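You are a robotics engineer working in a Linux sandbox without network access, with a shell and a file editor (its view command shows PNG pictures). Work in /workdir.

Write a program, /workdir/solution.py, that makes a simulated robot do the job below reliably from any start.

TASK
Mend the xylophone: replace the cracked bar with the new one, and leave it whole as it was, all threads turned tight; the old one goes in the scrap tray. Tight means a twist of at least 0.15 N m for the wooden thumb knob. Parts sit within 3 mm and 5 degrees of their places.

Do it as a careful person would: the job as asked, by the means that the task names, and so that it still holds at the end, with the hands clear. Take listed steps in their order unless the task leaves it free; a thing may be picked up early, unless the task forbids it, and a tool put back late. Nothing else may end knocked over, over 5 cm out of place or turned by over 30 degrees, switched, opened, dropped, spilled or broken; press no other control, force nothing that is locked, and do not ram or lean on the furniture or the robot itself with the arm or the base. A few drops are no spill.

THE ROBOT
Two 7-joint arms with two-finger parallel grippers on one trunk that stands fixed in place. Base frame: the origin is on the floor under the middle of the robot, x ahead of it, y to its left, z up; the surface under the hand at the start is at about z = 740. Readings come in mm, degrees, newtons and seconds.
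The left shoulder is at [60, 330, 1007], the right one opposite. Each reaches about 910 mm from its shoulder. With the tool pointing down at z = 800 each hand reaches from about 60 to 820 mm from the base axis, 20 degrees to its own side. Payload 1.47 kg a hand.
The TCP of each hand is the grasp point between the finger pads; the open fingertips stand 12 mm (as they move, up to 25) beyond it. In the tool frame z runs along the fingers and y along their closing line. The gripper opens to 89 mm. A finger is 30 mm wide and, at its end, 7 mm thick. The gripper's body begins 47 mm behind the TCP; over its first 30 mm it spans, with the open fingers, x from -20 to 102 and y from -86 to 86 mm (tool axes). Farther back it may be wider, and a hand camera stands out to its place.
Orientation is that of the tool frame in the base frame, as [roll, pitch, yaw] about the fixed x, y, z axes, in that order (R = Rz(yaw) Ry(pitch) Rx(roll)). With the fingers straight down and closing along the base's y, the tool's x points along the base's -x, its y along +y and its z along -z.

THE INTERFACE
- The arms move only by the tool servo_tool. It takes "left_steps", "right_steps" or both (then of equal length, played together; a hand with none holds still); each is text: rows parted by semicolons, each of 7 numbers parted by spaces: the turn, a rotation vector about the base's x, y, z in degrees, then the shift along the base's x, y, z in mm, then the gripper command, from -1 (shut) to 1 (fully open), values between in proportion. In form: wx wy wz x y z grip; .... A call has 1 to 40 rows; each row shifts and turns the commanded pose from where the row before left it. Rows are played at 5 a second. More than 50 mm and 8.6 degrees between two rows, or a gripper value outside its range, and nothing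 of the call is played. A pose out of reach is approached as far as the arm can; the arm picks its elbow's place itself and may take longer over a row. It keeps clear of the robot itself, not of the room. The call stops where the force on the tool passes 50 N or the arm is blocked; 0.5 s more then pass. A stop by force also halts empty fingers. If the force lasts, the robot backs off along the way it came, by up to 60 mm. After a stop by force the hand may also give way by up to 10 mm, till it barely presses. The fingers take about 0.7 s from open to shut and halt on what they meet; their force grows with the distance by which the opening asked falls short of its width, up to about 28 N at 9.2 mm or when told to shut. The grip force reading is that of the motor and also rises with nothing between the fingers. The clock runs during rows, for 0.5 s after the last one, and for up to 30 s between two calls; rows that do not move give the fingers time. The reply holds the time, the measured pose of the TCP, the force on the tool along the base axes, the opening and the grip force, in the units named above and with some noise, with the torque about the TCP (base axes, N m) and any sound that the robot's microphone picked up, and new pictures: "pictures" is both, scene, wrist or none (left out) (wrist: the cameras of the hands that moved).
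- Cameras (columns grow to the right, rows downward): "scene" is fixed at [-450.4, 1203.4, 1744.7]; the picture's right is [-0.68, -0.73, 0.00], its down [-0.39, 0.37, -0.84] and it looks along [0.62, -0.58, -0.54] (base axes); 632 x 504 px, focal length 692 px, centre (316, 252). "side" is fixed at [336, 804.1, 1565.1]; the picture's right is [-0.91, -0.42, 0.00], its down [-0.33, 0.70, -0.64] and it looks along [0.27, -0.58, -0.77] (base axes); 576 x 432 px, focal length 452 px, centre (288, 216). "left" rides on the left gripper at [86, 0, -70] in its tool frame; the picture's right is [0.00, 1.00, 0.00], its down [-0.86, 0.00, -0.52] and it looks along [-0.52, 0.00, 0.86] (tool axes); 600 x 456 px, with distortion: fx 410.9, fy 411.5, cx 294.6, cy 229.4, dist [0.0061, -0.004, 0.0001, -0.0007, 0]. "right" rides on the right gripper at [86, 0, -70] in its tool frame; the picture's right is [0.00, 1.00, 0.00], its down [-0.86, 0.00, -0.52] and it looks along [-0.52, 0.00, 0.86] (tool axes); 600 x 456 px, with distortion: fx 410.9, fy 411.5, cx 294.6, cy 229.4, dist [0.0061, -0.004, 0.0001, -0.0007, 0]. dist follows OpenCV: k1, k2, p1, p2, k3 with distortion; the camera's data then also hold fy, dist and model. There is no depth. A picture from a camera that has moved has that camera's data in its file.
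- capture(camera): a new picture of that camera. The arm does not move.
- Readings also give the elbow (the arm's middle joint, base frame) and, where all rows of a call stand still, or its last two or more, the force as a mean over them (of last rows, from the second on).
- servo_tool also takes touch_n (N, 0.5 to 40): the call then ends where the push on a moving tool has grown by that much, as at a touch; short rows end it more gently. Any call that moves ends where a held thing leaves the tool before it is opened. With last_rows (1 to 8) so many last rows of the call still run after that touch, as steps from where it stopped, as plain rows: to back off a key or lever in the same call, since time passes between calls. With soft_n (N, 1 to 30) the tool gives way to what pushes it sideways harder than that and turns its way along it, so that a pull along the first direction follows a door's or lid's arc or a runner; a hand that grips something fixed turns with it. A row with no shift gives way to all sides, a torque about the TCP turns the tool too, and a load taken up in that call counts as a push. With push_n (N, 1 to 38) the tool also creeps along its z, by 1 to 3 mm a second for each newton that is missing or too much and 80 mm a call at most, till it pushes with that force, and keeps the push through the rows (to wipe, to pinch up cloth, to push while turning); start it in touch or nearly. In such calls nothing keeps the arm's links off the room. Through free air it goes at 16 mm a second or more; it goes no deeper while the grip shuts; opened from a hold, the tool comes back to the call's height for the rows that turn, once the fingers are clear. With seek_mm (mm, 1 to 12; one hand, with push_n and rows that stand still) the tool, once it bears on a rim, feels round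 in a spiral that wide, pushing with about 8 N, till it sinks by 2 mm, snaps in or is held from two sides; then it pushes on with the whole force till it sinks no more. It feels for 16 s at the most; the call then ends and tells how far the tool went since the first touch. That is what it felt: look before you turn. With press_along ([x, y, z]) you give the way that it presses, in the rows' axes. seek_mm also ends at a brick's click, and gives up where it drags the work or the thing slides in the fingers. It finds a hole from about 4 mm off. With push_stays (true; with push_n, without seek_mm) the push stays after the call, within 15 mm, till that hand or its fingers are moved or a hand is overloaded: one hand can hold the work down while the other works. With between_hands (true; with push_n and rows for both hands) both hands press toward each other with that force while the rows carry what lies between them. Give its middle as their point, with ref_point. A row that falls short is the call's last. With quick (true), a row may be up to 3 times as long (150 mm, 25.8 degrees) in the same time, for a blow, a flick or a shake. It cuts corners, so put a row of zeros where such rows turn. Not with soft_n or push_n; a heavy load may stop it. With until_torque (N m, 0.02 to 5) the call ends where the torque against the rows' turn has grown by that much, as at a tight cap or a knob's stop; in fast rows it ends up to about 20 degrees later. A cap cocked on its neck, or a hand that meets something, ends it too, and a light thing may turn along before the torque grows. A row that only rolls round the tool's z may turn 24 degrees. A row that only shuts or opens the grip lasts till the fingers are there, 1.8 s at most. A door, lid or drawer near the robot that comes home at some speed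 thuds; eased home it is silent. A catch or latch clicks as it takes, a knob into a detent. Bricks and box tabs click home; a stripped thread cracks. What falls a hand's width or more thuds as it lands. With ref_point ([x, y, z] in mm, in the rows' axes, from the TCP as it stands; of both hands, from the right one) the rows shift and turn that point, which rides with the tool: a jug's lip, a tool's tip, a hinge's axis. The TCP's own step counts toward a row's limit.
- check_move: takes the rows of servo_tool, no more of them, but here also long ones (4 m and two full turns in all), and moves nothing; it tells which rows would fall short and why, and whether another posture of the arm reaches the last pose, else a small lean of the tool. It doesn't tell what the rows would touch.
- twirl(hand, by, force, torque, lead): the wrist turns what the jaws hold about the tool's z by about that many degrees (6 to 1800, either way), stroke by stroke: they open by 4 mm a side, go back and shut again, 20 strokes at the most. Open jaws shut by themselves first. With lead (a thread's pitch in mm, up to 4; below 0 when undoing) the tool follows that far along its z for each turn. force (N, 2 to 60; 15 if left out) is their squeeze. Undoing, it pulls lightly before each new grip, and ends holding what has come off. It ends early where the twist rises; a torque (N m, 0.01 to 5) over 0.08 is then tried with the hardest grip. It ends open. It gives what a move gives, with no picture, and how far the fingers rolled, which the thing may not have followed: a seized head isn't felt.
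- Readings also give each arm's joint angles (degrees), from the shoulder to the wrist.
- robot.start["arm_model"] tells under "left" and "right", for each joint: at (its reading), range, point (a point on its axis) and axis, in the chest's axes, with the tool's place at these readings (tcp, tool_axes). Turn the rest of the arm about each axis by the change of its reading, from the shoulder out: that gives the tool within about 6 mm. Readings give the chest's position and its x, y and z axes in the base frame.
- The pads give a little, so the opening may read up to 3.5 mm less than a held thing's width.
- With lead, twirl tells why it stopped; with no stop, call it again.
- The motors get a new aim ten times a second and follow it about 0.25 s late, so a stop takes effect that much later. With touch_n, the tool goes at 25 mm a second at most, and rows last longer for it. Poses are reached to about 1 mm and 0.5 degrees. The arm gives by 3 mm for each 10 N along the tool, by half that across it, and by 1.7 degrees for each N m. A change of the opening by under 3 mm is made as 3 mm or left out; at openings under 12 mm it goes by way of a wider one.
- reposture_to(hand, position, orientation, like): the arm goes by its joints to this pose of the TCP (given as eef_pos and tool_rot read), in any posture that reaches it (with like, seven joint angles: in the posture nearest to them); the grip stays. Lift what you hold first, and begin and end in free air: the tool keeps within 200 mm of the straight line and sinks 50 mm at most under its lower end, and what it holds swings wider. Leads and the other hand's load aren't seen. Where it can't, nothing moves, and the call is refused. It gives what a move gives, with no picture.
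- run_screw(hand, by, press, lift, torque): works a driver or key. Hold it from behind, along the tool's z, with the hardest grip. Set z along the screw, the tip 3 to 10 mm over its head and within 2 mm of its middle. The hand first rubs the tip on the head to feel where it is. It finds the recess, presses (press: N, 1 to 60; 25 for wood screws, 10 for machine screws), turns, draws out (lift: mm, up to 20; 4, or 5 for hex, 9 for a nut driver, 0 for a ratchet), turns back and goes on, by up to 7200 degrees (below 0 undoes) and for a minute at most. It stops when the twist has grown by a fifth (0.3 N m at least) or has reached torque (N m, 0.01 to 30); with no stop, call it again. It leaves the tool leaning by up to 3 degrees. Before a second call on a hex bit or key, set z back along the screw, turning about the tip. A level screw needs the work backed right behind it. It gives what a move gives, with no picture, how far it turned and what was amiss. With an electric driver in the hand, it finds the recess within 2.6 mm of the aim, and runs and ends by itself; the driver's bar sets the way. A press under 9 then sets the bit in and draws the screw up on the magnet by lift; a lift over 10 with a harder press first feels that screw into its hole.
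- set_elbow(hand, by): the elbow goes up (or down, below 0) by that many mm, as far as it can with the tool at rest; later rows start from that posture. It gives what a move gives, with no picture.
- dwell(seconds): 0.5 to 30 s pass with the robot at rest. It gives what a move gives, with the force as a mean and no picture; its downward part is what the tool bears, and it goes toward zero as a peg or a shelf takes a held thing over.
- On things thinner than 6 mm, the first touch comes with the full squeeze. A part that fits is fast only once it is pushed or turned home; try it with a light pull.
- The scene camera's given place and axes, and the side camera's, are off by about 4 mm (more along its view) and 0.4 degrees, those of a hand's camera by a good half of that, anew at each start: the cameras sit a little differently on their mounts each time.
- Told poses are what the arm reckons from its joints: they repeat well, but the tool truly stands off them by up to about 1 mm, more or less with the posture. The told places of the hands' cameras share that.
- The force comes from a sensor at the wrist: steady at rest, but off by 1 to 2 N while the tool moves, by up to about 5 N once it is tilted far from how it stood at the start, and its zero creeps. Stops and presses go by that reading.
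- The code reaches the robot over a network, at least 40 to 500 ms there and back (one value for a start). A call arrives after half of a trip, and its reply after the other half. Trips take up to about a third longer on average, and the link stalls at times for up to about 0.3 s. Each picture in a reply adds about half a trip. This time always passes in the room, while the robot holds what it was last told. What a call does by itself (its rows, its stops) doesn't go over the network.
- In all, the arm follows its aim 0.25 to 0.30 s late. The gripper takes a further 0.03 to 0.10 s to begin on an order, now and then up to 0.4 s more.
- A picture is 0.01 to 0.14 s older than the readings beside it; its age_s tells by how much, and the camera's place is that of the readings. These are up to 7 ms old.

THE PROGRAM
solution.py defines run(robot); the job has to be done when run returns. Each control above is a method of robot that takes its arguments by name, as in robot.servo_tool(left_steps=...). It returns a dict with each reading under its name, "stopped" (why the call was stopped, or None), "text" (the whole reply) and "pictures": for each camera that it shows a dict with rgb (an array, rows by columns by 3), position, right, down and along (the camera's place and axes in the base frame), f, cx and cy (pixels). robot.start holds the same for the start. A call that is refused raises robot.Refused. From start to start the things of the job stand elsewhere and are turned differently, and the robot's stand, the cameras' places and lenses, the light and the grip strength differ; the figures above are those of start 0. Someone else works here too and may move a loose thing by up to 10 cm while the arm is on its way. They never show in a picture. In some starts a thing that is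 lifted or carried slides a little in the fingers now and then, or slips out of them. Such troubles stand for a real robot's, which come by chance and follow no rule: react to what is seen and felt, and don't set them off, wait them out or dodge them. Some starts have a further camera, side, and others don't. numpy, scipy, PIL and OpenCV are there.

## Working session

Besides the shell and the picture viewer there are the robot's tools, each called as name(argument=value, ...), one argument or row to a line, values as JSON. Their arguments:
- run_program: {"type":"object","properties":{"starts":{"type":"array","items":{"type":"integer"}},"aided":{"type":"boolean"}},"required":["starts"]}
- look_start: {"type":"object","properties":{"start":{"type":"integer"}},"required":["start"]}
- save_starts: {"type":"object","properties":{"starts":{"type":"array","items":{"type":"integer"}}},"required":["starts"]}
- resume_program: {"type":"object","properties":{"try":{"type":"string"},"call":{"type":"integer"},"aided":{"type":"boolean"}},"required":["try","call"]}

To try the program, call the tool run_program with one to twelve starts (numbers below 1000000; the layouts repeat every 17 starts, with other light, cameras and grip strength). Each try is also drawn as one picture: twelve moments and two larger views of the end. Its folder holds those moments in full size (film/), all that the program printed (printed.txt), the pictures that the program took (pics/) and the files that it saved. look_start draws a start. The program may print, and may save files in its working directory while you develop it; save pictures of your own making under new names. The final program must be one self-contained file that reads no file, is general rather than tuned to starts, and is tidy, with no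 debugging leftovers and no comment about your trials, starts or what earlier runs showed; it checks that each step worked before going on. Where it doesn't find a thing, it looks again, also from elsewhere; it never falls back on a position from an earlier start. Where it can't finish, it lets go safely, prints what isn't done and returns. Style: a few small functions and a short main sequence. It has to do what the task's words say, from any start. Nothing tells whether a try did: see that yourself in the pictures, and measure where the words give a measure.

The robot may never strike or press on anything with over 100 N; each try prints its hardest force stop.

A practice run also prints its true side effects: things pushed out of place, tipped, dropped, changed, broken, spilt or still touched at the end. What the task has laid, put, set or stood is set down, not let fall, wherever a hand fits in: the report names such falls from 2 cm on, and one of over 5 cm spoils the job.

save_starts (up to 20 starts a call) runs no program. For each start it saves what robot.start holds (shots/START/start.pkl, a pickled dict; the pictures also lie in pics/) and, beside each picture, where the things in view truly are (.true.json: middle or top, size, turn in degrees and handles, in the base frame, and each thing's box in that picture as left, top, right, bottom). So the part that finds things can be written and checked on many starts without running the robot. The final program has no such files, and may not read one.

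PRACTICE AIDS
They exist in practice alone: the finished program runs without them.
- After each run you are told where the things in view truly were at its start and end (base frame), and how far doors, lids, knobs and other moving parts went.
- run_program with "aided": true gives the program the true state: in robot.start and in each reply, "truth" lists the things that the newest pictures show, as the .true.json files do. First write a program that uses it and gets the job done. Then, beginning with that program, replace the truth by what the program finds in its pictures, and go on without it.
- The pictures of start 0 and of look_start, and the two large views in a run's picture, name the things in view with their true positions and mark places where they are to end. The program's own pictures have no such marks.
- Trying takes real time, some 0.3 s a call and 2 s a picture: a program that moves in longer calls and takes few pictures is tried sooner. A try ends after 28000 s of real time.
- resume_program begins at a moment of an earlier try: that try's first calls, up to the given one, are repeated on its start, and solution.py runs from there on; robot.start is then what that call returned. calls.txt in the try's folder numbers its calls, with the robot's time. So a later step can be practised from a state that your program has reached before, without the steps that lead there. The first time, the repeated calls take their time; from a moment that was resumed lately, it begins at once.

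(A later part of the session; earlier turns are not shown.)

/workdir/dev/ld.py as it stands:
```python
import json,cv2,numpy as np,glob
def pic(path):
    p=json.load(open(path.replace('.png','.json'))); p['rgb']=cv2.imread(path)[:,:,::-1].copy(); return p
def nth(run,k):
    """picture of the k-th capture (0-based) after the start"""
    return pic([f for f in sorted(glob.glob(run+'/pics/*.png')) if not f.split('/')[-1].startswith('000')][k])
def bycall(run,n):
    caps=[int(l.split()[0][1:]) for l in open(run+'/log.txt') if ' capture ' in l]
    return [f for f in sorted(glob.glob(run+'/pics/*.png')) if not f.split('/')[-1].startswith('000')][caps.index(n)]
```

```bash
cd /workdir; sed -n 430,900p dev/main.py
```

```text
        return self.look()

    def rest(self):
        self.clear()
        self.go(level(self.shoulder + [400, np.sign(self.shoulder[1]) * 100, 0], TABLE + 260, self.pose[5]))

    def unwind(self):
        """Stand aside, and take the plain elbow-up posture that leaves room at every joint."""
        self.rest()
        with suppress(self.robot.Refused):
            self.reply = self.robot.reposture_to(hand=self.side, position=self.pose[:3].tolist(),
                                                 orientation=[180, 0, 0], like=PLAIN_POSTURE)


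# ---------------------------------------------------------------- finding

def places_to_look(hand, thing):
    """Where the thing was; then where the fixed cameras see it; then where the hand sees it from high up."""
    yield thing.pose
    for camera in sorted(set(hand.robot.start["pictures"]) - {"left", "right"}):
        yield thing.spot([View(hand.robot.capture(camera=camera)["pictures"][camera])])
    if hand.jaws > -1:
        hand.open(89)
    for y in np.sign(hand.shoulder[1]) * np.arange(-250, 700, 220):
        hand.clear(TABLE + 320)
        yield thing.spot([hand.hover(level([600, y], TABLE), 340, lean=20)])


def find(hand, thing, height=100.0, lean=0.0):
    """Measure the thing's pose from right above it."""
    if hand.jaws > -1 and abs(hand.read("joint angles")[0]) > 110:
        hand.unwind()
    for near in places_to_look(hand, thing):
        for _ in range(3):
            if near is None:
                break
            last, near = near, thing.measure(hand.hover(near, height, lean), near)
            if near is not None and apart(near, last) < 20:
                thing.pose = near
                return near
    raise Unfinished(f"the {thing.name} was not found")


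def calibrate(hand, xylophone):
    """Learn how the hand's camera sits on its mount, from three sides of the xylophone."""
    hand.unwind()
    for _ in range(3):
        middle = find(hand, xylophone, 120)
        views = [hand.hover(middle + [0, 0, 0, 0, 0, yaw], 110) for yaw in (70, -70, 0)]
        pose, mount, support = fit(views, SOUND_BARS, middle, [8, 8, 0.5, 0.1, 0.1, 4], [3, 3, 4, 0.4, 0.4, 0.4])
        if support > 15:
            xylophone.pose, hand.mount = pose, mount
            return
    raise Unfinished(f"the {hand.side} camera's pictures do not agree")


def free_spot(hand, wish):
    """The point of the bare table nearest to `wish` that has room for a knob and the fingers."""
    hand.open(89)
    points, seen = hand.hover(level(wish, TABLE), 200, lean=20).from_above(level(wish, TABLE), 200, 2.0)
    table = np.nanmedian(seen[70:130, 70:130, :2], axis=(0, 1))
    bare = cv2.medianBlur((np.linalg.norm(seen[..., :2] - table, axis=-1) < 0.1).astype(np.uint8), 5)
    room = 2.0 * cv2.distanceTransform(bare, cv2.DIST_L2, 5)
    cost = np.linalg.norm(points[..., :2] - wish[:2], axis=-1) + 10 * np.maximum(45 - room, 0)
    return points.reshape(-1, 3)[cost.argmin()]


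# ---------------------------------------------------------------- bars

def bar_grip(bar, lean=0.0, deeper=0.0):
    """The hand's pose on a bar's middle, with the fingers' lowest corner just over its underside."""
    tips = place(bar, [0, 0, 1.5 - BAR_HEIGHT / 2 + 15 * np.sin(np.radians(lean)) - deeper])
    return beside(np.array([*tips, bar[3], bar[4] - lean, bar[5]]), z=FINGER)


def least_lean(hand, bars):
    """The least lean with which the hand reaches a bar at all these poses."""
    return next((lean for lean in range(0, 30, 2)
                 if all(hand.shortfall(bar_grip(bar, lean)) < 0 for bar in bars)), 30)


def grip_bar(hand, bar, lean=0.0, deeper=0.0):
    grip = bar_grip(bar, lean, deeper)
    hand.open(40)
    if not hand.settle(raised(grip, 33)) or hand.feel(grip[2]) > deeper + 3:
        return False
    hand.shut()
    return hand.holds(BAR_WIDTH)


def lift_bar(hand, spare=3.0):
    """Raise the gripped bar over the knobs; False if there is none, or it sticks or slips away."""
    return hand.laden and hand.feel(CARRY + FINGER + spare) < 5 and hand.laden


def lay_bar(hand, goal, lean=0.0):
    """Carry the held bar on a level and set it down; held on edge, it is tipped so as to come to lie flat."""
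    on_edge = hand.read("opening") < BAR_WIDTH - 4
    grip = bar_grip(goal + [0, 0, 0, 35 * on_edge, 0, 0], lean)
    hand.go(raised(grip, hand.pose[2] - grip[2]), pace=25)
    if hand.laden:
        hand.feel(grip[2] - 8)
    if hand.laden and on_edge:
        hand.clear(hand.pose[2] + 9)
        hand.open(42)
        hand.go(beside(hand.pose, z=40), pace=10)


def gather_bar(hand, bar, goal, slant, lean=0.0):
    """Take a fallen bar by feel, however it lies, and lay it down at `goal`."""
    grip = bar_grip(level(bar, max(bar[2] - 14, TABLE + 4), bar[5]) + [0, 0, 0, slant, 0, 0], lean)
    hand.open(42)
    if hand.settle(raised(grip, CARRY + 10 + FINGER - grip[2])):
        hand.feel(grip[2], force=7)
        hand.shut()
    if hand.read("opening") < BAR_WIDTH + 3 and lift_bar(hand, spare=25):
        lay_bar(hand, goal, lean)


def leave_bar(hand, bar):
    """Let go. Set down or lost, the bar is to be sought under the hand."""
    bar.pose = level(hand.pose, bar.z, hand.pose[5])
    hand.let_go(42)


def seat_bar(hand, xylophone, offset):
    """Line the held bar's holes up with the studs by eye, and lower it; `offset` is its place in the hand."""
    holes = np.array([[-STUD_X, 0, 0], [STUD_X, 0, 0]])
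    held = beside(hand.pose, *offset)
    for _ in range(5):
        hand.go(hand.carrying(held, raised(xylophone.pose, CARRY + BAR_HEIGHT / 2 - BAR_LEVEL)), pace=25)
        if not hand.holds(BAR_WIDTH):
            return False
        view = hand.look()
        held, _, support = fit([view], HELD_BAR, beside(hand.pose, *offset), [4, 1, 4, 0.3, 3, 1])
        slot = xylophone.measure(view, xylophone.pose)
        if slot is None or support < 8:
            return False
        offset, xylophone.pose = local(hand.pose, held[:3]), slot
        miss = np.abs(place(held, holes) - place(slot, holes))[:, :2].max()
        if miss < 0.7:
            break
    return miss < 2 and hand.feel(hand.pose[2] + slot[2] - held[2] - 3) < 6


# ---------------------------------------------------------------- knobs

def knob_grip(xylophone, x):
    """The hand's pose on the seated knob at x."""
    foot = place(xylophone.pose, [x, 0, BAR_HEIGHT / 2])
    return level(foot, foot[2] + KNOB_GRIP)


def regrip(hand, pose):
    """Open the fingers round the knob, and wind the wrist to that pose."""
    hand.play(hand.jaw_rows(35) + hand.spin_rows(hand.swing_to(pose[5])))
    hand.go(pose)


def bears_pull(hand, rows, idle):
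    """Run the rows, then rise little by little; True as soon as a thread holds against it."""
    for first in (rows, [], [], []):
        hand.play(first + hand.rise_rows(2.5), still=3)
        if hand.read("ft_force")[2] - idle < -1.5:
            return True
    return False


def unscrew(hand, grip):
    """Turn a knob off its stud; True when it ends loose in the fingers."""
    grip = hand.wound_to(grip, -STROKE / 2)
    hand.open(35)
    if not hand.settle(raised(grip, 28)) or hand.feel(grip[2]) > 3:
        return False
    for stroke in range(1, 14):
        idle = hand.read("ft_force")[2]
        threaded = bears_pull(hand, hand.jaw_rows(0) + hand.spin_rows(STROKE, lead=THREAD_PITCH), idle)
        if not threaded or not hand.holds(KNOB_WIDTH):
            return hand.holds(KNOB_WIDTH)
        regrip(hand, raised(grip, min(stroke * THREAD_PITCH * STROKE / 360, THREAD_LENGTH)))
    return False


def stand_knob(hand, spot):
    """Carry the held knob to a spot on the table and set it down."""
    hand.clear(CARRY + KNOB_GRIP)
    hand.go(level(spot, hand.pose[2], hand.pose[5]), pace=25)
    hand.go(level(spot, TABLE + KNOB_GRIP + 14, hand.pose[5]), pace=20)
    if hand.holds(KNOB_WIDTH):
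        hand.feel(TABLE + KNOB_GRIP - 2)
    hand.let_go()


def pick_knob(hand, pose):
    """Take a knob off the table, pinching it crosswise first so that it sits on the wrist's axis."""
    grip = level(pose, TABLE + KNOB_GRIP, -90)
    hand.open(40)
    if not hand.settle(raised(grip, 22)) or hand.feel(grip[2]) > 3:
        return False
    hand.shut()
    if hand.holds(KNOB_WIDTH):
        hand.play(hand.jaw_rows(35) + hand.spin_rows(90))
        hand.shut()
    return hand.holds(KNOB_WIDTH)


def start_thread(hand, xylophone, x):
    """Press the held knob on the stud at x and give it a first stroke; True once it has caught."""
    for nudge in ((0, 0), (0, 0), (2, 0), (-2, 0), (0, 2), (0, -2)):
        find(hand, xylophone, CARRY + KNOB_GRIP - BAR_LEVEL)
        start = hand.wound_to(beside(knob_grip(xylophone, x), *nudge, THREAD_LENGTH), STROKE / 2)
        if not hand.settle(raised(start, 18)) or not hand.holds(KNOB_WIDTH):
            return False
        idle = hand.read("ft_force")[2]
        if hand.feel(start[2] - 4) > 1.5:
            stroke = hand.rise_rows(-2) + hand.spin_rows(-STROKE, lead=THREAD_PITCH) + hand.rise_rows(2)
            if bears_pull(hand, stroke, idle):
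                return True
    return False


def tighten(hand):
    """Turn the seated knob till it stands the full twist, then as far on as the pads take it."""
    regrip(hand, hand.wound_to(hand.pose, 90))
    hand.shut()
    if hand.play(hand.spin_rows(-60, pace=3), until_torque=TIGHT):
        return False
    hand.play(hand.spin_rows(-36, pace=3))
    return hand.holds(KNOB_WIDTH)


def screw_down(hand, grip):
    """Run the started knob down its stud to the pose `grip`; True if it is tight, and not before its seat."""
    grip = hand.wound_to(level(hand.pose, grip[2]), STROKE / 2)
    left = THREAD_LENGTH - THREAD_PITCH * STROKE / 360
    for _ in range(14):
        regrip(hand, raised(grip, max(left, 0)))
        hand.shut()
        easy = hand.play(hand.spin_rows(-STROKE, lead=THREAD_PITCH), until_torque=TIGHT / 2)
        left -= THREAD_PITCH * hand.swing_to(grip[5]) / 360
        if not easy and tighten(hand):
            return left < 1.5
    return False


# ---------------------------------------------------------------- the job

class Job:
    """The left hand does the work; the right one scraps the cracked bar where it reaches better."""

    def __init__(self, robot):
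        self.robot, self.left, self.right = robot, Hand(robot, "left"), Hand(robot, "right")
        self.xylophone = Thing("xylophone", SOUND_BARS, BAR_LEVEL, range(-40, 41, 4), 0.15, [8, 8, 0.1, 0.05, 0.05, 4])
        self.new, self.old = Bar("new bar"), Bar("cracked bar")
        self.tray = Thing("scrap tray", TRAY, TABLE + 12, range(-90, 90, 6), 0.45, [10, 10, 1, 0.1, 0.1, 5], "table")
        self.knobs = {x: Thing("knob", KNOB, TABLE + 8, [0], 0.6, [4, 4, 0.1, 0.1, 0.1, 0.1]) for x in (-STUD_X, STUD_X)}
        self.new.not_near, self.old.not_near = [(self.old, 15)], [(self.new, 15)]
        self.tray.not_near = [(self.new, 70)]
        for x, knob in self.knobs.items():
            knob.not_near = [(self.xylophone, 12), (self.knobs[-x], 5)]
        self.slid = np.zeros(6)

    def survey(self):
        """Find the things, and keep every search clear of the card behind the xylophone."""
        views = [hand.look(self.robot.start["pictures"][hand.side]) for hand in (self.left, self.right)]
        views.append(View(self.robot.start["pictures"]["scene"]))
        self.xylophone.pose = self.xylophone.spot(views)
        self.right.rest()
        calibrate(self.left, self.xylophone)
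        self.old.pose = self.xylophone.pose
        for thing in (self.new, self.old, self.tray, *self.knobs.values()):
            thing.far_limit = self.xylophone.pose[0] + 125
        self.new.pose = self.new.spot(views)
        find(self.left, self.new, lean=OVERHEAD)
        self.tray.pose = self.tray.spot(views)

    def slide(self, shift):
        """Slide the xylophone over the table by its yellow bar."""
        yellow = beside(self.xylophone.pose, y=BAR_PITCH)
        if grip_bar(self.left, yellow, least_lean(self.left, [yellow, yellow + shift])):
            self.left.go(self.left.pose + shift, pace=4)
            self.xylophone.pose = self.xylophone.pose + shift
            self.slid += shift
        self.left.let_go()

    def draw_near(self):
        """Measure the xylophone, and slide it nearer if its far stud is out of reach."""
        for _ in range(4):
            far = beside(find(self.left, self.xylophone), x=STUD_X, z=50)
            if self.left.shortfall(far) < 3:
                return
            self.slide(self.left.within_reach(far) - far)
        raise Unfinished("the xylophone is out of reach")

    def slide_back(self):
        for _ in range(3):
            if self.slid.any():
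                find(self.left, self.xylophone)
                self.slide(-self.slid)

    def take_off_knob(self, x):
        """Unscrew the knob at x and stand it on the table before the xylophone."""
        hand, knob = self.left, self.knobs[x]
        for _ in range(3):
            self.draw_near()
            spot = free_spot(hand, place(self.xylophone.pose, [-130, 0.8 * x, 0]))
            self.draw_near()
            if unscrew(hand, knob_grip(self.xylophone, x)):
                stand_knob(hand, spot)
                knob.pose = level(spot, knob.z)
                find(hand, knob)
                return
            hand.let_go(35)
        raise Unfinished("a knob of the cracked bar does not come off")

    def on_studs(self, bar):
        return (np.abs(bar - self.xylophone.pose) < [4, 3, 7, 5, 7, 4]).all()

    def scrap_place(self, hand):
        """Where this hand lays the cracked bar: in the tray's middle, or as far toward itself as there is room."""
        middle = level(self.tray.pose, TABLE + 10, self.tray.pose[5])
        if hand.shortfall(bar_grip(middle)) < 0:
            return middle
        return beside(middle, *np.sign(local(middle, hand.shoulder)) * [18, 25, 0])

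    def scrapping_hand(self):
        """The hand that reaches both the cracked bar and the tray with the least lean, made ready."""
        self.old.pose = find(self.left, self.xylophone)
        if self.tray.pose is not None:
            left, right = (least_lean(hand, [self.old.pose, self.scrap_place(hand)]) for hand in (self.left, self.right))
            if left <= right:
                return self.left
        self.left.rest()
        calibrate(self.right, self.xylophone)
        return self.right

    def scrap_old_bar(self):
        hand, old = self.scrapping_hand(), self.old
        for slant in SLANTS:
            hand.open(89)
            find(hand, self.tray, 220, lean=20)
            goal = self.scrap_place(hand)
            pose = find(hand, old, lean=OVERHEAD)
            lean = least_lean(hand, [pose, goal])
            if pose[2] < TABLE + 18 and self.tray.covers(place(pose, [[-65, 0, 0], [65, 0, 0]]), 0).all():
                return self.right.rest()
            if not self.on_studs(pose):
                gather_bar(hand, pose, goal, slant, lean)
            elif grip_bar(hand, self.xylophone.pose, lean) and lift_bar(hand):
                lay_bar(hand, goal, lean)
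            leave_bar(hand, old)
        raise Unfinished("the cracked bar does not get into the tray")

    def fit_new_bar(self):
        """Put the new bar on the studs; after a mishap it first goes back to where it was taken."""
        hand, new, home = self.left, self.new, None
        for slant in SLANTS:
            self.draw_near()
            pose = find(hand, new, lean=OVERHEAD)
            if home is None or apart(pose, home) < 30:
                if grip_bar(hand, pose, deeper=5):
                    home, offset = pose if home is None else home, local(hand.pose, pose[:3])
                    if lift_bar(hand) and not seat_bar(hand, self.xylophone, offset) and lift_bar(hand):
                        lay_bar(hand, home)
                leave_bar(hand, new)
                pose = find(hand, new, lean=OVERHEAD)
            if self.on_studs(pose):
                return
            if home is not None:
                gather_bar(hand, pose, home, slant)
                leave_bar(hand, new)
        raise Unfinished("the new bar does not go onto its studs")

    def put_on_knob(self, x):
        """Screw the knob of the stud at x on again, tight."""
        hand, knob = self.left, self.knobs[x]
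        for _ in range(5):
            self.draw_near()
            if pick_knob(hand, find(hand, knob)) and start_thread(hand, self.xylophone, x):
                knob.pose = None
                tight = screw_down(hand, knob_grip(self.xylophone, x))
                hand.let_go(35)
                if tight:
                    return
                self.take_off_knob(x)
            elif hand.holds(KNOB_WIDTH):
                stand_knob(hand, knob.pose)
            else:
                hand.let_go()
        raise Unfinished("a knob does not go onto its stud")

    def withdraw(self):
        """Set down whatever is still held, and take the hands clear."""
        for hand in (self.left, self.right):
            if hand.jaws == -1:
                hand.feel(TABLE + FINGER)
                hand.open(hand.read("opening") + 6)
            hand.clear(TABLE + 200)


def run(robot):
    job = Job(robot)
    steps = [("finding the parts", job.survey),
             ("taking the near knob off", lambda: job.take_off_knob(-STUD_X)),
             ("taking the far knob off", lambda: job.take_off_knob(STUD_X)),
             ("scrapping the cracked bar", job.scrap_old_bar),
             ("fitting the new bar", job.fit_new_bar),
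             ("screwing the far knob tight", lambda: job.put_on_knob(STUD_X)),
             ("screwing the near knob tight", lambda: job.put_on_knob(-STUD_X)),
             ("putting the xylophone back in its place", job.slide_back)]
    try:
        while steps:
            steps[0][1]()
            steps.pop(0)
        print("The xylophone is mended.")
    except (Unfinished, robot.Refused) as trouble:
        print(f"Stopped: {trouble}. Not done: {', '.join(name for name, _ in steps)}.")
    job.withdraw()
```

```bash
cd /workdir; cat dev/e_drop.py; cat dev/gath.py; cat dev/harness.py; python3 dev/gath.py '024_*' 120 122 126
```

```text
# ---- development only: let the carried thing fall part way along its path
import zlib as _z
_run2 = run
def run(robot):
    rng = np.random.default_rng(_z.crc32(robot.start['pictures']['scene']['rgb'].tobytes()))
    plan = {'lay_bar': [rng.uniform(0.12, 0.3)], 'seat_bar': [rng.uniform(0.0, 0.2), rng.uniform(0.55, 1.0)]}
    import sys
    play = Hand.play
    def dropping(self, rows, still=1, **limits):
        f = sys._getframe(1); who = f.f_back.f_code.co_name if f.f_code.co_name == 'go' else None
        if plan.get(who) and self.jaws == -1:
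            share = plan[who].pop(0); k = max(1, int(round(share * len(rows))))
            rows = [list(r) for r in rows[:k]]; rows[-1][6] = 44 / 44.5 - 1
            play(self, rows, still=0); _w('DROP', who, round(share, 2), self.pose)
            self.reply['x'] = 0
            self.open(44); self.reply[self.side + '_opening'] = 0.0; self.jaws = -1
            return False
        return play(self, rows, still, **limits)
    Hand.play = dropping
    Job.put_on_knob = lambda *a: None
    _run2(robot)
import sys,re,glob; sys.path.insert(0,'dev')
from ld import *
ims=[]
for run in sorted(glob.glob('runs/'+sys.argv[1])):
    T=open(run+'/log.txt').read(); out=[]; k=0
    for m in re.finditer(r'DROP (\w+) (\S+)|> gather_bar \(\w+, \[(.*?)\], \[.*?\], (-?\d+)(.*?)< gather_bar|< (seat_bar  = \w+)',T,re.S):
        if m[1]: out.append('\n   DROP '+m[1][:4]+m[2]); k=0; continue
        if m[6]: out.append('seat'+m[6][12]); continue
        rows=re.findall(r'#(\d+) .*?\| p \S+ \S+ (\S+) .*? op (\S+) ?(STOP)?',m[5]); i=m[5].find('> lift_bar')
        pre=re.findall(r'#(\d+) .*?\| p \S+ \S+ (\S+) .*? op (\S+)',m[5][:i])
        out.append('[z%.0f s%s tip%.0f op%.0f %s]'%(float(m[3].split()[2]),m[4],float(pre[-1][1])-25,float(pre[-1][2]),'lift' if 'lift_bar  = True' in m[5] else '-'))
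        n=int(re.findall(r'#(\d+) capture',T[:m.start()])[-1]); k+=1
        if run[-3:] in sys.argv[2:] and k in (1,2,5):
            im=cv2.resize(cv2.imread(bycall(run,n)),(300,228)); cv2.putText(im,run[-3:]+' #%d'%n,(5,20),0,0.6,(255,255,255),2); ims.append(im)
    print(run[5:],' '.join(out))
if ims:
    while len(ims)%5: ims.append(0*ims[0])
    cv2.imwrite('dev/m.png',np.vstack([np.hstack(ims[i:i+5]) for i in range(0,len(ims),5)]))


# ================= development harness (not part of the final program) =================
import pickle as _pk, functools as _ft, traceback as _tb
_log = open('log.txt', 'w')
_depth = [0]; _n = [0]
np.set_printoptions(precision=1, suppress=True, linewidth=200)
def _w(*a):
    _log.write(' ' * _depth[0] + ' '.join(str(x) for x in a) + '\n'); _log.flush()
def _short(v):
    if isinstance(v, Hand): return v.side
    if isinstance(v, Thing): return v.name
    if isinstance(v, View): return 'pic%d' % getattr(v, 'n', -1)
    if isinstance(v, Slab): return v.colour
    if isinstance(v, (list, tuple)): return '(' + ', '.join(_short(x) for x in v) + ')'
    if isinstance(v, (float, np.floating)): return '%.2f' % v
    if callable(v) or isinstance(v, (range, _Proxy, Job)): return '_'
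    return ' '.join(str(v).split())[:90]
def _trace(f, enter=True):
    @_ft.wraps(f)
    def g(*a, **k):
        if enter: _w('>', f.__name__, _short(a), k or '')
        _depth[0] += 1
        try: r = f(*a, **k)
        finally: _depth[0] -= 1
        _w('<', f.__name__, '' if enter else _short(a[:2]), '=', _short(r))
        return r
    return g
class _Proxy:
    def __init__(s, r): s._r = r; s.start = r.start; s.Refused = r.Refused
    def __getattr__(s, name):
        def call(**k):
            _n[0] += 1
            try: r = getattr(s._r, name)(**k)
            except s.Refused as e: _w('REFUSED', name, e); raise
            if name == 'capture':
                T = [(t['name'][:6], [int(c) for c in t['centre']], int(t['yaw']), t['tilt']) for t in r.get('truth') or []
                     if 'xylo' in t['name'] or 'new' in t['name'] or 'crack' in t['name'] or ('knob' in t['name'] and (t['centre'][2] != 790 or t['tilt']))]
                _w('#%d' % _n[0], 'capture', k['camera'], T or '')
            else:
                h = 'right' if 'right_steps' in k or k.get('hand') == 'right' else 'left'
                rows = np.array([[float(x) for x in q.split()] for q in k[h + '_steps'].split(';')]) if name == 'servo_tool' else np.zeros((1, 7))
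                _w('#%d' % _n[0], r['time'], name[:5], h[0], len(rows), 'd', *rows[:, [3, 4, 5, 2]].sum(0).round(1), '| p', *r[h + '_eef_pos'], 'r', *r[h + '_tool_rot'], 'J', *[int(r[h + '_joint angles'][j]) for j in (0, 1, 2, 6)],
                   'F', *r[h + '_ft_force'], 'T', r[h + '_torque'][2], 'op', r[h + '_opening'], ('STOP ' + r['stopped'][:110]) if r['stopped'] else '',
                   *[l for l in r['text'].split('\n') if 'sound' in l.lower() or 'hear' in l.lower() or 'out of reach' in l])
            return r
        return call
_vi = View.__init__
def _vinit(s, *a, **k): _vi(s, *a, **k); s.n = _n[0]
View.__init__ = _vinit
for _name, _f in list(globals().items()):
    if callable(_f) and getattr(_f, '__module__', None) == __name__ and not isinstance(_f, type) and not _name.startswith('_'):
        if _name in ('match', 'fit', 'least_lean'): globals()[_name] = _trace(_f, False)
        elif _f.__code__.co_varnames[:1] in (('hand',), ('hands',)) and _name not in ('places_to_look', 'regrip', 'bears_pull'): globals()[_name] = _trace(_f)
for _name, _f in list(vars(Job).items()):
    if callable(_f) and _name[0] != '_' and _name not in ('scrap_place', 'on_studs'): setattr(Job, _name, _trace(_f))
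_run = run
def run(robot):
    try: _run(_Proxy(robot))
    except Exception as e: _w(_tb.format_exc()); print('CRASH', repr(e))
024_start119 
   DROP lay_0.17 [z783 s0 tip782 op12 lift] [z765 s15 tip760 op12 lift] [z765 s-15 tip771 op12 lift] [z765 s0 tip760 op12 lift] [z765 s0 tip759 op12 lift] [z765 s15 tip763 op12 -] [z765 s-15 tip748 op16 lift] [z765 s0 tip767 op12 lift] [z765 s0 tip746 op16 lift] 
   DROP seat0.2 seatF [z757 s0 tip743 op36 -] [z749 s0 tip762 op0 -] [z755 s15 tip758 op0 -] [z756 s-15 tip749 op12 lift] 
   DROP seat0.63 seatF [z765 s0 tip781 op12 lift] [z765 s0 tip751 op12 lift] [z758 s15 tip761 op0 -] seatT
024_start120 
   DROP lay_0.16 [z765 s0 tip792 op0 -] [z765 s15 tip792 op0 -] [z781 s-15 tip817 op42 -] [z765 s0 tip793 op0 -] [z765 s0 tip793 op0 -] [z765 s15 tip793 op0 -] [z765 s-15 tip821 op42 -] [z773 s0 tip794 op0 -] [z765 s0 tip795 op0 -] [z765 s15 tip795 op0 -] [z765 s-15 tip824 op42 -]
024_start122 
   DROP lay_0.17 [z765 s0 tip793 op0 -] [z765 s15 tip792 op0 -] [z765 s-15 tip818 op42 -] [z774 s0 tip793 op0 -] [z765 s0 tip792 op0 -] [z765 s15 tip793 op0 -] [z765 s-15 tip819 op42 -] [z765 s0 tip794 op0 -] [z765 s0 tip795 op0 -] [z765 s15 tip795 op0 -] [z765 s-15 tip822 op42 -]
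024_start123 
   DROP lay_0.24 [z780 s0 tip793 op0 -] [z765 s15 tip792 op0 -] [z765 s-15 tip776 op35 -] [z765 s0 tip793 op0 -] [z765 s0 tip793 op0 -] [z765 s15 tip792 op0 -] [z765 s-15 tip776 op35 -] [z765 s0 tip793 op0 -] [z765 s0 tip793 op0 -] [z765 s15 tip792 op0 -] [z765 s-15 tip776 op35 -]
024_start124 
   DROP lay_0.27 [z765 s0 tip784 op12 lift] 
   DROP seat0.1 seatF [z760 s0 tip744 op36 lift] 
   DROP seat0.59 seatF [z765 s0 tip796 op12 lift] seatT
024_start126 
   DROP lay_0.16 [z765 s0 tip793 op0 -] [z782 s15 tip792 op0 -] [z766 s-15 tip776 op35 -] [z765 s0 tip792 op0 -] [z765 s0 tip792 op0 -] [z781 s15 tip792 op0 -] [z782 s-15 tip817 op42 -] [z765 s0 tip792 op0 -] [z780 s0 tip793 op0 -] [z783 s15 tip792 op0 -] [z782 s-15 tip818 op42 -]
024_start128 
   DROP lay_0.23 [z765 s0 tip784 op12 lift] [z765 s15 tip746 op12 lift] 
   DROP seat0.12 seatF [z746 s0 tip744 op34 lift] 
   DROP seat0.97 seatF [z776 s0 tip779 op0 -] [z776 s15 tip779 op0 -] [z776 s-15 tip784 op0 -] [z776 s0 tip779 op0 -] [z776 s0 tip779 op0 -] [z776 s15 tip779 op0 -] [z776 s-15 tip784 op0 -] [z776 s0 tip779 op0 -] [z776 s0 tip779 op0 -] [z776 s15 tip778 op0 -] [z776 s-15 tip785 op0 -]
024_start129 
   DROP lay_0.27 [z765 s0 tip783 op12 lift] [z765 s15 tip747 op12 lift] 
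   DROP seat0.12 seatF [z746 s0 tip753 op0 -] [z746 s0 tip753 op0 -] [z746 s15 tip758 op0 -] [z746 s-15 tip751 op0 -] [z746 s0 tip752 op0 -] [z746 s0 tip752 op0 -] [z746 s15 tip758 op0 -] [z746 s-15 tip751 op0 -] [z746 s0 tip753 op0 -] [z746 s0 tip757 op0 -] [z746 s15 tip766 op0 -] [z746 s-15 tip751 op0 -]
```

```bash
cd /workdir; diff dev/main_021.py dev/main.py
```

```text
27a28,29
> OVERHEAD = 27.0                     # the lean that brings the camera right over what the fingers point at
> SLANTS = [0, 0, 15, -15] * 3        # of the fingers on a fallen bar, attempt by attempt
41c43
< # Every thing is one or more slabs with round corners, side by side along its own y.
---
> # Every thing is one or more slabs with round corners, placed along its own y.
46a49
> FALLEN_BAR = [GREEN_BAR[0], GREEN_BAR[0]._replace(width=BAR_HEIGHT, corner=2)]
164,166c167,169
< def match(view, thing, middle, radius):
<     """The place near `middle` where the picture looks most like the thing: a pose and a score up to 1."""
<     size = max(np.hypot(slab.length / 2, abs(slab.y) + slab.width / 2) for slab in thing.slabs) + 20
---
> def match(view, thing, slabs, middle, radius):
>     """The place near `middle` where the picture looks most like these slabs: a pose and a score up to 1."""
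>     size = max(np.hypot(slab.length / 2, abs(slab.y) + slab.width / 2) for slab in slabs) + 20
171c174
<     inner = [2 * likeness(seen, slab.colour) - 1 for slab in thing.slabs]
---
>     inner = [2 * likeness(seen, slab.colour) - 1 for slab in slabs]
180c183
<         gaps = [outside(slab, c * u + s * v, c * v - s * u) for slab in thing.slabs]
---
>         gaps = [outside(slab, c * u + s * v, c * v - s * u) for slab in slabs]
272c275
<         pose, score = max((match(view, self, [550, 0], 700) for view in views), key=lambda each: each[1])
---
>         pose, score = max((match(view, self, self.slabs, [550, 0], 700) for view in views), key=lambda each: each[1])
277c280
<         pose, score = match(view, self, near, 130)
---
>         pose, score = match(view, self, self.slabs, near, 130)
283a287,300
> class Bar(Thing):
>     """A green bar. One that has fallen askew or on its edge is placed only roughly, by its colour."""
> 
>     def __init__(self, name):
>         super().__init__(name, GREEN_BAR, TABLE + 25, range(-90, 90, 6), 0.4, [8, 8, 15, 0.3, 3, 4])
> 
>     def measure(self, view, near):
>         pose = super().measure(view, near)
>         if pose is not None:
>             return pose
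>         pose, score = match(view, self, FALLEN_BAR, near, 130)
>         return pose if score > 0.3 else None
> 
> 
329a347,350
>     @property
>     def laden(self):
>         return self.jaws == -1 and self.read("opening") > 5
> 
331c352
<         return self.jaws == -1 and abs(self.read("opening") - width) < 3.5
---
>         return self.laden and abs(self.read("opening") - width) < 3.5
391c412
<     def feel(self, z):
---
>     def feel(self, z, force=3.0):
393c414
<         self.play(self.rise_rows(z - self.pose[2], pace=2.5), still=0, touch_n=3)
---
>         self.play(self.rise_rows(z - self.pose[2], pace=2.5), still=0, touch_n=force)
499,501c520,546
< def lift_bar(hand, bar):
<     """Raise the gripped bar to the carrying height; False if it sticks or slips away."""
<     return hand.feel(hand.pose[2] + CARRY + BAR_HEIGHT / 2 - bar[2]) < 5 and hand.holds(BAR_WIDTH)
---
> def lift_bar(hand, spare=3.0):
>     """Raise the gripped bar over the knobs; False if there is none, or it sticks or slips away."""
>     return hand.laden and hand.feel(CARRY + FINGER + spare) < 5 and hand.laden
> 
> 
> def lay_bar(hand, goal, lean=0.0):
>     """Carry the held bar on a level and set it down; held on edge, it is tipped so as to come to lie flat."""
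>     on_edge = hand.read("opening") < BAR_WIDTH - 4
>     grip = bar_grip(goal + [0, 0, 0, 35 * on_edge, 0, 0], lean)
>     hand.go(raised(grip, hand.pose[2] - grip[2]), pace=25)
>     if hand.laden:
>         hand.feel(grip[2] - 8)
>     if hand.laden and on_edge:
>         hand.clear(hand.pose[2] + 9)
>         hand.open(42)
>         hand.go(beside(hand.pose, z=40), pace=10)
> 
> 
> def gather_bar(hand, bar, goal, slant, lean=0.0):
>     """Take a fallen bar by feel, however it lies, and lay it down at `goal`."""
>     grip = bar_grip(level(bar, max(bar[2] - 14, TABLE + 4), bar[5]) + [0, 0, 0, slant, 0, 0], lean)
>     hand.open(42)
>     if hand.settle(raised(grip, CARRY + 10 + FINGER - grip[2])):
>         hand.feel(grip[2], force=7)
>         hand.shut()
>     if hand.read("opening") < BAR_WIDTH + 3 and lift_bar(hand, spare=25):
>         lay_bar(hand, goal, lean)
504,508c549,552
< def lay_bar(hand, goal):
<     """Carry the held bar on a level, and set it down with the hand at `goal`."""
<     hand.go(raised(goal, hand.pose[2] - goal[2]), pace=25)
<     if hand.holds(BAR_WIDTH):
<         hand.feel(goal[2] - 8)
---
> def leave_bar(hand, bar):
>     """Let go. Set down or lost, the bar is to be sought under the hand."""
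>     bar.pose = level(hand.pose, bar.z, hand.pose[5])
>     hand.let_go(42)
638d681
<         any_way = range(-90, 90, 6)
640,642c683,684
<         self.new = Thing("new bar", GREEN_BAR, TABLE + 25, any_way, 0.4, [8, 8, 15, 0.3, 3, 4])
<         self.old = Thing("cracked bar", GREEN_BAR, TABLE + 25, any_way, 0.4, [8, 8, 15, 0.3, 3, 4])
<         self.tray = Thing("scrap tray", TRAY, TABLE + 12, any_way, 0.45, [10, 10, 1, 0.1, 0.1, 5], "table")
---
>         self.new, self.old = Bar("new bar"), Bar("cracked bar")
>         self.tray = Thing("scrap tray", TRAY, TABLE + 12, range(-90, 90, 6), 0.45, [10, 10, 1, 0.1, 0.1, 5], "table")
661c703
<         find(self.left, self.new)
---
>         find(self.left, self.new, lean=OVERHEAD)
726c768
<         for _ in range(6):
---
>         for slant in SLANTS:
729,730c771,773
<             lean = least_lean(hand, [old.pose, self.scrap_place(hand)])
<             pose = find(hand, old, lean=lean)
---
>             goal = self.scrap_place(hand)
>             pose = find(hand, old, lean=OVERHEAD)
>             lean = least_lean(hand, [pose, goal])
733,740c776,780
<             if self.on_studs(pose):
<                 pose = self.xylophone.pose
<             if grip_bar(hand, pose, lean):
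<                 goal = hand.carrying(pose, self.scrap_place(hand))
<                 if lift_bar(hand, pose):
<                     lay_bar(hand, goal)
<                     old.pose = self.scrap_place(hand)
<             hand.let_go()
---
>             if not self.on_studs(pose):
>                 gather_bar(hand, pose, goal, slant, lean)
>             elif grip_bar(hand, self.xylophone.pose, lean) and lift_bar(hand):
>                 lay_bar(hand, goal, lean)
>             leave_bar(hand, old)
744,745c784,786
<         hand, new = self.left, self.new
<         for _ in range(6):
---
>         """Put the new bar on the studs; after a mishap it first goes back to where it was taken."""
>         hand, new, home = self.left, self.new, None
>         for slant in SLANTS:
747c788,795
<             pose = find(hand, new)
---
>             pose = find(hand, new, lean=OVERHEAD)
>             if home is None or apart(pose, home) < 30:
>                 if grip_bar(hand, pose, deeper=5):
>                     home, offset = pose if home is None else home, local(hand.pose, pose[:3])
>                     if lift_bar(hand) and not seat_bar(hand, self.xylophone, offset) and lift_bar(hand):
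>                         lay_bar(hand, home)
>                 leave_bar(hand, new)
>                 pose = find(hand, new, lean=OVERHEAD)
750,757c798,800
<             if grip_bar(hand, pose, deeper=5):
<                 grip = hand.pose
<                 if lift_bar(hand, pose) and seat_bar(hand, self.xylophone, local(grip, pose[:3])):
<                     new.pose = self.xylophone.pose
<                 elif hand.holds(BAR_WIDTH):
<                     hand.clear(CARRY + 30)
<                     lay_bar(hand, grip)
<             hand.let_go()
---
>             if home is not None:
>                 gather_bar(hand, pose, home, slant)
>                 leave_bar(hand, new)
```

View /workdir/dev/m.png

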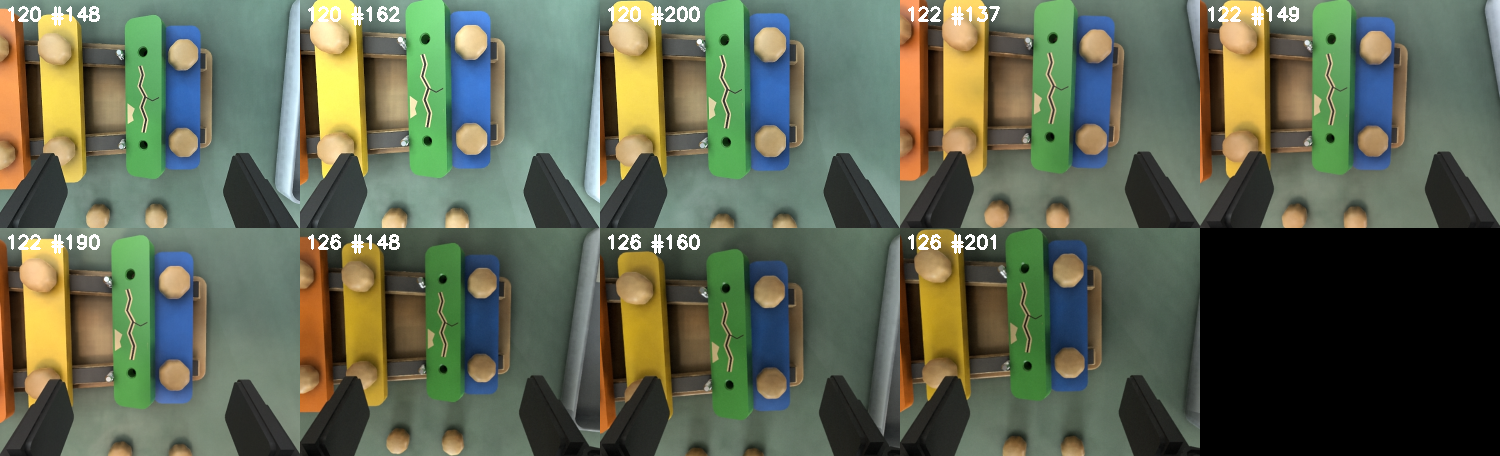

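```bash
cd /workdir; ls runs/024_start120 runs/024_start120/film; grep -n "DROP" -A45 runs/024_start120/log.txt | cut -c1-230 | head -80
```

```text
runs/024_start120:
calls.txt
film
film.png
log.txt
pics
printed.txt
solution.py

runs/024_start120/film:
00_0s.png
01_32s.png
02_55s.png
03_85s.png
04_113s.png
05_155s.png
06_206s.png
07_270s.png
08_339s.png
09_426s.png
10_529s.png
11_635s.png
247:  DROP lay_bar 0.16 [654.7 -15.1 834.3  -0.    0.   -0.5]
248-  #138 364.3 servo r 1 d 0.0 0.0 0.0 0.0 | p 654.8 -15.1 834.3 r 180.0 0.0 -0.5 J 18 49 16 34 F 0.3 0.4 0.5 T 0.0 op 44.4 
249- < lay_bar  = None
250- > leave_bar (right, cracked bar) 
251-  #139 365.9 servo r 1 d 0.0 0.0 0.0 0.0 | p 654.8 -15.1 834.3 r 180.0 0.0 -0.5 J 18 49 16 34 F 0.2 0.1 0.4 T 0.0 op 41.3 
252-  #140 367.4 servo r 3 d 0.0 0.0 25.7 0.0 | p 654.4 -14.3 860.7 r -179.9 0.0 -0.5 J 18 48 16 34 F 0.1 0.0 0.2 T -0.01 op 41.3 
253- < leave_bar  = None
254- #141 368.9 servo r 1 d 0.0 0.0 0.0 0.0 | p 654.5 -14.4 860.5 r 180.0 0.0 -0.5 J 18 48 16 34 F 0.1 -0.3 0.3 T -0.01 op 88.5 
255- > find (right, scrap tray, 220) {'lean': 20}
256-  #142 371.4 servo r 7 d -77.8 -191.0 101.0 -2.4 | p 576.4 -205.6 960.9 r 180.0 -20.1 -3.0 J 2 0 12 25 F 0.3 -0.1 0.4 T -0.01 op 88.5 
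257-  #143 capture right [('toy xy', [655, 88, 765], -90, 0), ('new ba', [668, 365, 758], -100, 0), ('wooden', [526, 2, 748], 42, 0), ('wooden', [527, 66, 748], 45, 0)]
258-  < match (pic143, scrap tray) = ([ 643.5 -209.3 752. 0. 0. -6. ], 0.69)
259-  < fit ((pic143), (grey)) = ([ 651.8 -209.5 754.3 -0. 0. -3. ], [-1.1 1. -3. 0. -0. 0. ], 72.00)
260- < find  = [ 651.8 -209.5 754.3 -0. 0. -3. ]
261- > find (right, cracked bar) {'lean': 27.0}
262-  #144 374.6 servo r 7 d 33.0 190.9 -106.8 2.5 | p 609.5 -13.5 854.1 r 179.9 -26.9 -0.4 J 20 27 12 66 F 0.6 0.5 0.4 T -0.03 op 88.5 
263-  #145 capture right [('toy xy', [655, 88, 765], -90, 0), ('new ba', [668, 365, 758], -100, 0), ('wooden', [526, 2, 748], 42, 0), ('wooden', [527, 66, 748], 45, 0)]
264-  < match (pic145, cracked bar) = ([645.9 15.9 765. 0. 0. 0. ], 0.79)
265-  < fit ((pic145), (green)) = ([656. 12.8 779.3 -0.1 -0.1 -0.3], [-1.1 1. -3. 0. -0. 0. ], 18.01)
266-  #146 376.9 servo r 2 d 0.0 0.0 5.9 0.0 | p 609.6 -14.3 859.4 r 179.9 -26.9 -0.4 J 20 26 12 65 F 0.7 0.4 0.0 T -0.03 op 88.5 
267-  #147 378.2 servo r 2 d 1.0 27.3 9.0 0.2 | p 610.6 13.3 869.0 r 179.9 -26.9 -0.4 J 22 28 13 65 F 0.0 0.6 0.5 T -0.05 op 88.5 
268-  #148 capture right [('toy xy', [655, 88, 765], -90, 0), ('new ba', [668, 365, 758], -100, 0), ('wooden', [526, 2, 748], 42, 0), ('wooden', [527, 66, 748], 45, 0)]
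269-  < match (pic148, cracked bar) = ([647.2 15. 765. 0. 0. 0. ], 0.79)
270-  < fit ((pic148), (green)) = ([653.2 14.7 768.4 -0. -0.2 -0.3], [-1.1 1. -3. 0. -0. 0. ], 5.01)
271-  < match (pic148, cracked bar) = ([647.2 15. 765. 0. 0. 0. ], 0.39)
272- < find  = [647.2 15. 765. 0. 0. 0. ]
273- < least_lean (right, ([647.2 15. 765. 0. 0. 0. ], [ 651.8 -209.5 750. 0. -0. -3. ])) = 0
274- > gather_bar (right, [647.2 15. 765. 0. 0. 0. ], [ 651.8 -209.5 750. 0. -0. -3. ], 0, 0) 
275-  #149 381.1 servo r 1 d 0.0 0.0 0.0 0.0 | p 610.7 12.8 869.1 r 179.9 -26.9 -0.4 J 22 28 13 65 F 0.6 0.4 0.7 T -0.04 op 41.6 
276-  #150 383.1 servo r 5 d 36.5 2.2 -28.1 0.4 | p 646.4 15.0 839.9 r -179.9 -0.1 0.1 J 17 52 22 39 F 0.8 -0.2 0.0 T -0.01 op 41.6 
277-  #151 384.4 servo r 2 d 0.8 -0.0 1.1 -0.1 | p 648.0 14.2 842.4 r -179.9 -0.2 0.0 J 17 52 22 39 F 0.1 0.2 -0.1 T -0.01 op 41.6 
278-  #152 385.7 servo r 2 d -0.8 0.8 -1.4 0.0 | p 647.2 15.5 841.1 r -179.9 -0.3 0.0 J 17 52 22 39 F 0.5 0.4 0.2 T -0.02 op 41.6 
279-  #153 390.0 servo r 28 d 0.0 0.0 -69.6 0.0 | p 647.2 16.0 806.4 r 179.9 -0.1 -0.1 J 18 55 21 39 F 0.0 -0.1 1.3 T 0.0 op 41.6 STOP stopped in row 17 (right hand): the force on the tool changed by as much as was asked; the comm
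280-  #154 391.6 servo r 1 d 0.0 0.0 0.0 0.0 | p 651.9 13.0 817.5 r 179.9 -0.7 -0.3 J 17 54 21 39 F -0.7 -5.4 14.4 T 0.04 op 0.0 
281-  > lift_bar (right) {'spare': 25}
282-  < lift_bar  = False
283- < gather_bar  = None
284- > leave_bar (right, cracked bar) 
285-  #155 393.9 servo r 1 d 0.0 0.0 0.0 0.0 | p 651.6 12.5 817.8 r 179.9 -0.7 -0.3 J 17 54 21 39 F 0.4 0.2 0.3 T -0.01 op 42.0 
286-  #156 395.4 servo r 3 d 0.0 0.0 42.2 0.0 | p 646.8 15.8 848.9 r -179.9 0.0 0.2 J 18 52 22 38 F 0.5 0.1 0.1 T -0.01 op 42.0 
287- < leave_bar  = None
288- #157 396.9 servo r 1 d 0.0 0.0 0.0 0.0 | p 646.9 15.8 848.3 r -179.9 0.1 0.2 J 18 52 22 38 F 0.4 0.3 0.0 T -0.01 op 88.9 
289- > find (right, scrap tray, 220) {'lean': 20}
290-  #158 398.2 servo r 2 d 0.0 0.0 11.7 0.0 | p 646.6 15.3 859.9 r -179.9 0.1 0.2 J 18 51 22 38 F 0.6 0.8 0.3 T -0.01 op 88.9 
291-  #159 400.7 servo r 8 d -69.9 -221.0 101.1 -3.2 | p 576.6 -205.5 960.5 r -179.9 -20.2 -3.1 J -4 0 19 25 F 0.3 0.2 0.2 T -0.01 op 88.9 
292-  #160 capture right [('toy xy', [658, 100, 765], -90, 0), ('new ba', [668, 365, 758], -100, 0), ('wooden', [526, 2, 748], 42, 0), ('wooden', [527, 66, 748], 45, 0)]
```

```bash
cd /workdir; cat dev/build.sh; cat dev/e_tight.py | head -40; sed -n 136,146p runs/024_start120/calls.txt | cut -c1-200; grep -n "DROP" runs/024_start128/log.txt runs/024_start129/log.txt; python3 dev/gath.py '024_*' 128 129 119 >/dev/null
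```

```text
cd /workdir; cat dev/main.py dev/harness.py $1 > solution.py; python3 -c "import ast;ast.parse(open('solution.py').read())"

def run(robot):
    robot = _Proxy(robot); job = Job(robot); h = job.left
    job.right.rest()
    def truth():
        T = robot.capture(camera='scene')['truth']
        x = [t for t in T if 'xylo' in t['name']][0]
        g = np.array(x['centre'], float) + turn(yaw=x['yaw'] + 90).apply([-STUD_X, -54, 0])
        k = min((t for t in T if 'knob' in t['name']), key=lambda t: apart(t['centre'], g))
        return k, x
    def rep(tag):
        k, x = truth(); _w('RESULT', tag, 'knob-xylo yaw', k['yaw'] - x['yaw'], 'xylo', x['centre'], x['yaw'], 'knob', k['centre'], 'gf', h.read('grasp_force'), 't', h.reply['time']); return k
    def tw(**k):
        h.reply = robot.twirl(hand='left', **k); _w('RESULT twirl', k, h.reply['stopped'], '|', ' '.join(l for l in h.reply['text'].split('\n') if not l.startswith(('left_', 'right_', 'chest', 'time')))[:300]); h.jaws = h.read('opening') / 44.5 - 1
    k = rep('start')
    grip = h.wound_to(level(k['centre'], 809), 0)
    h.open(35); h.go(raised(grip, 150)); h.settle(raised(grip, 28)); h.feel(809)
    def loosen():
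        k, _ = truth()
        regrip(h, h.wound_to(level(k['centre'], 809), -30)); h.shut(); h.play(h.spin_rows(108)); rep('loosened'); h.open(35)
    loosen(); tw(by=200, torque=0.2, lead=1); rep('twirl .2')
    loosen(); tw(by=200, torque=0.3, lead=1); rep('twirl .3')
    loosen(); h.shut(); h.play(h.spin_rows(-200, 23.5), until_torque=0.1); rep('fast .1'); h.play(h.spin_rows(-54, 3)); rep('+54 slow'); h.open(35); rep('open')
    loosen(); h.shut(); h.play(h.spin_rows(-200, 6), until_torque=0.18); rep('slow .18'); h.play(h.spin_rows(-54, 6)); rep('+54 mid'); h.open(35); rep('open')
    h.shut(); ok = h.play(h.spin_rows(-54, 3), until_torque=0.2); rep('check .2 %s' % ok); h.open(35)
    h.clear()
136 361.3 s servo_tool
137 363.2 s servo_tool
138 364.3 s servo_tool
139 365.9 s servo_tool
140 367.4 s servo_tool
141 368.9 s servo_tool
142 371.4 s servo_tool
143 371.8 s capture
144 374.6 s servo_tool
145 375.0 s capture
146 376.9 s servo_tool
runs/024_start128/log.txt:229:  DROP lay_bar 0.23 [640.3  10.2 834.7   0.    0.   -0.2]
runs/024_start128/log.txt:363:  DROP seat_bar 0.12 [636.  365.7 832.6   0.   -0.6  24.2]
runs/024_start128/log.txt:424:  DROP seat_bar 0.97 [642.7  61.4 827.4   0.1   0.1   0.1]
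runs/024_start129/log.txt:247:  DROP lay_bar 0.27 [654.6 -43.7 834.3  -0.1   0.1  -2.6]
runs/024_start129/log.txt:379:  DROP seat_bar 0.12 [675.2 328.4 833.2  -0.1  -0.6   2.3]
```

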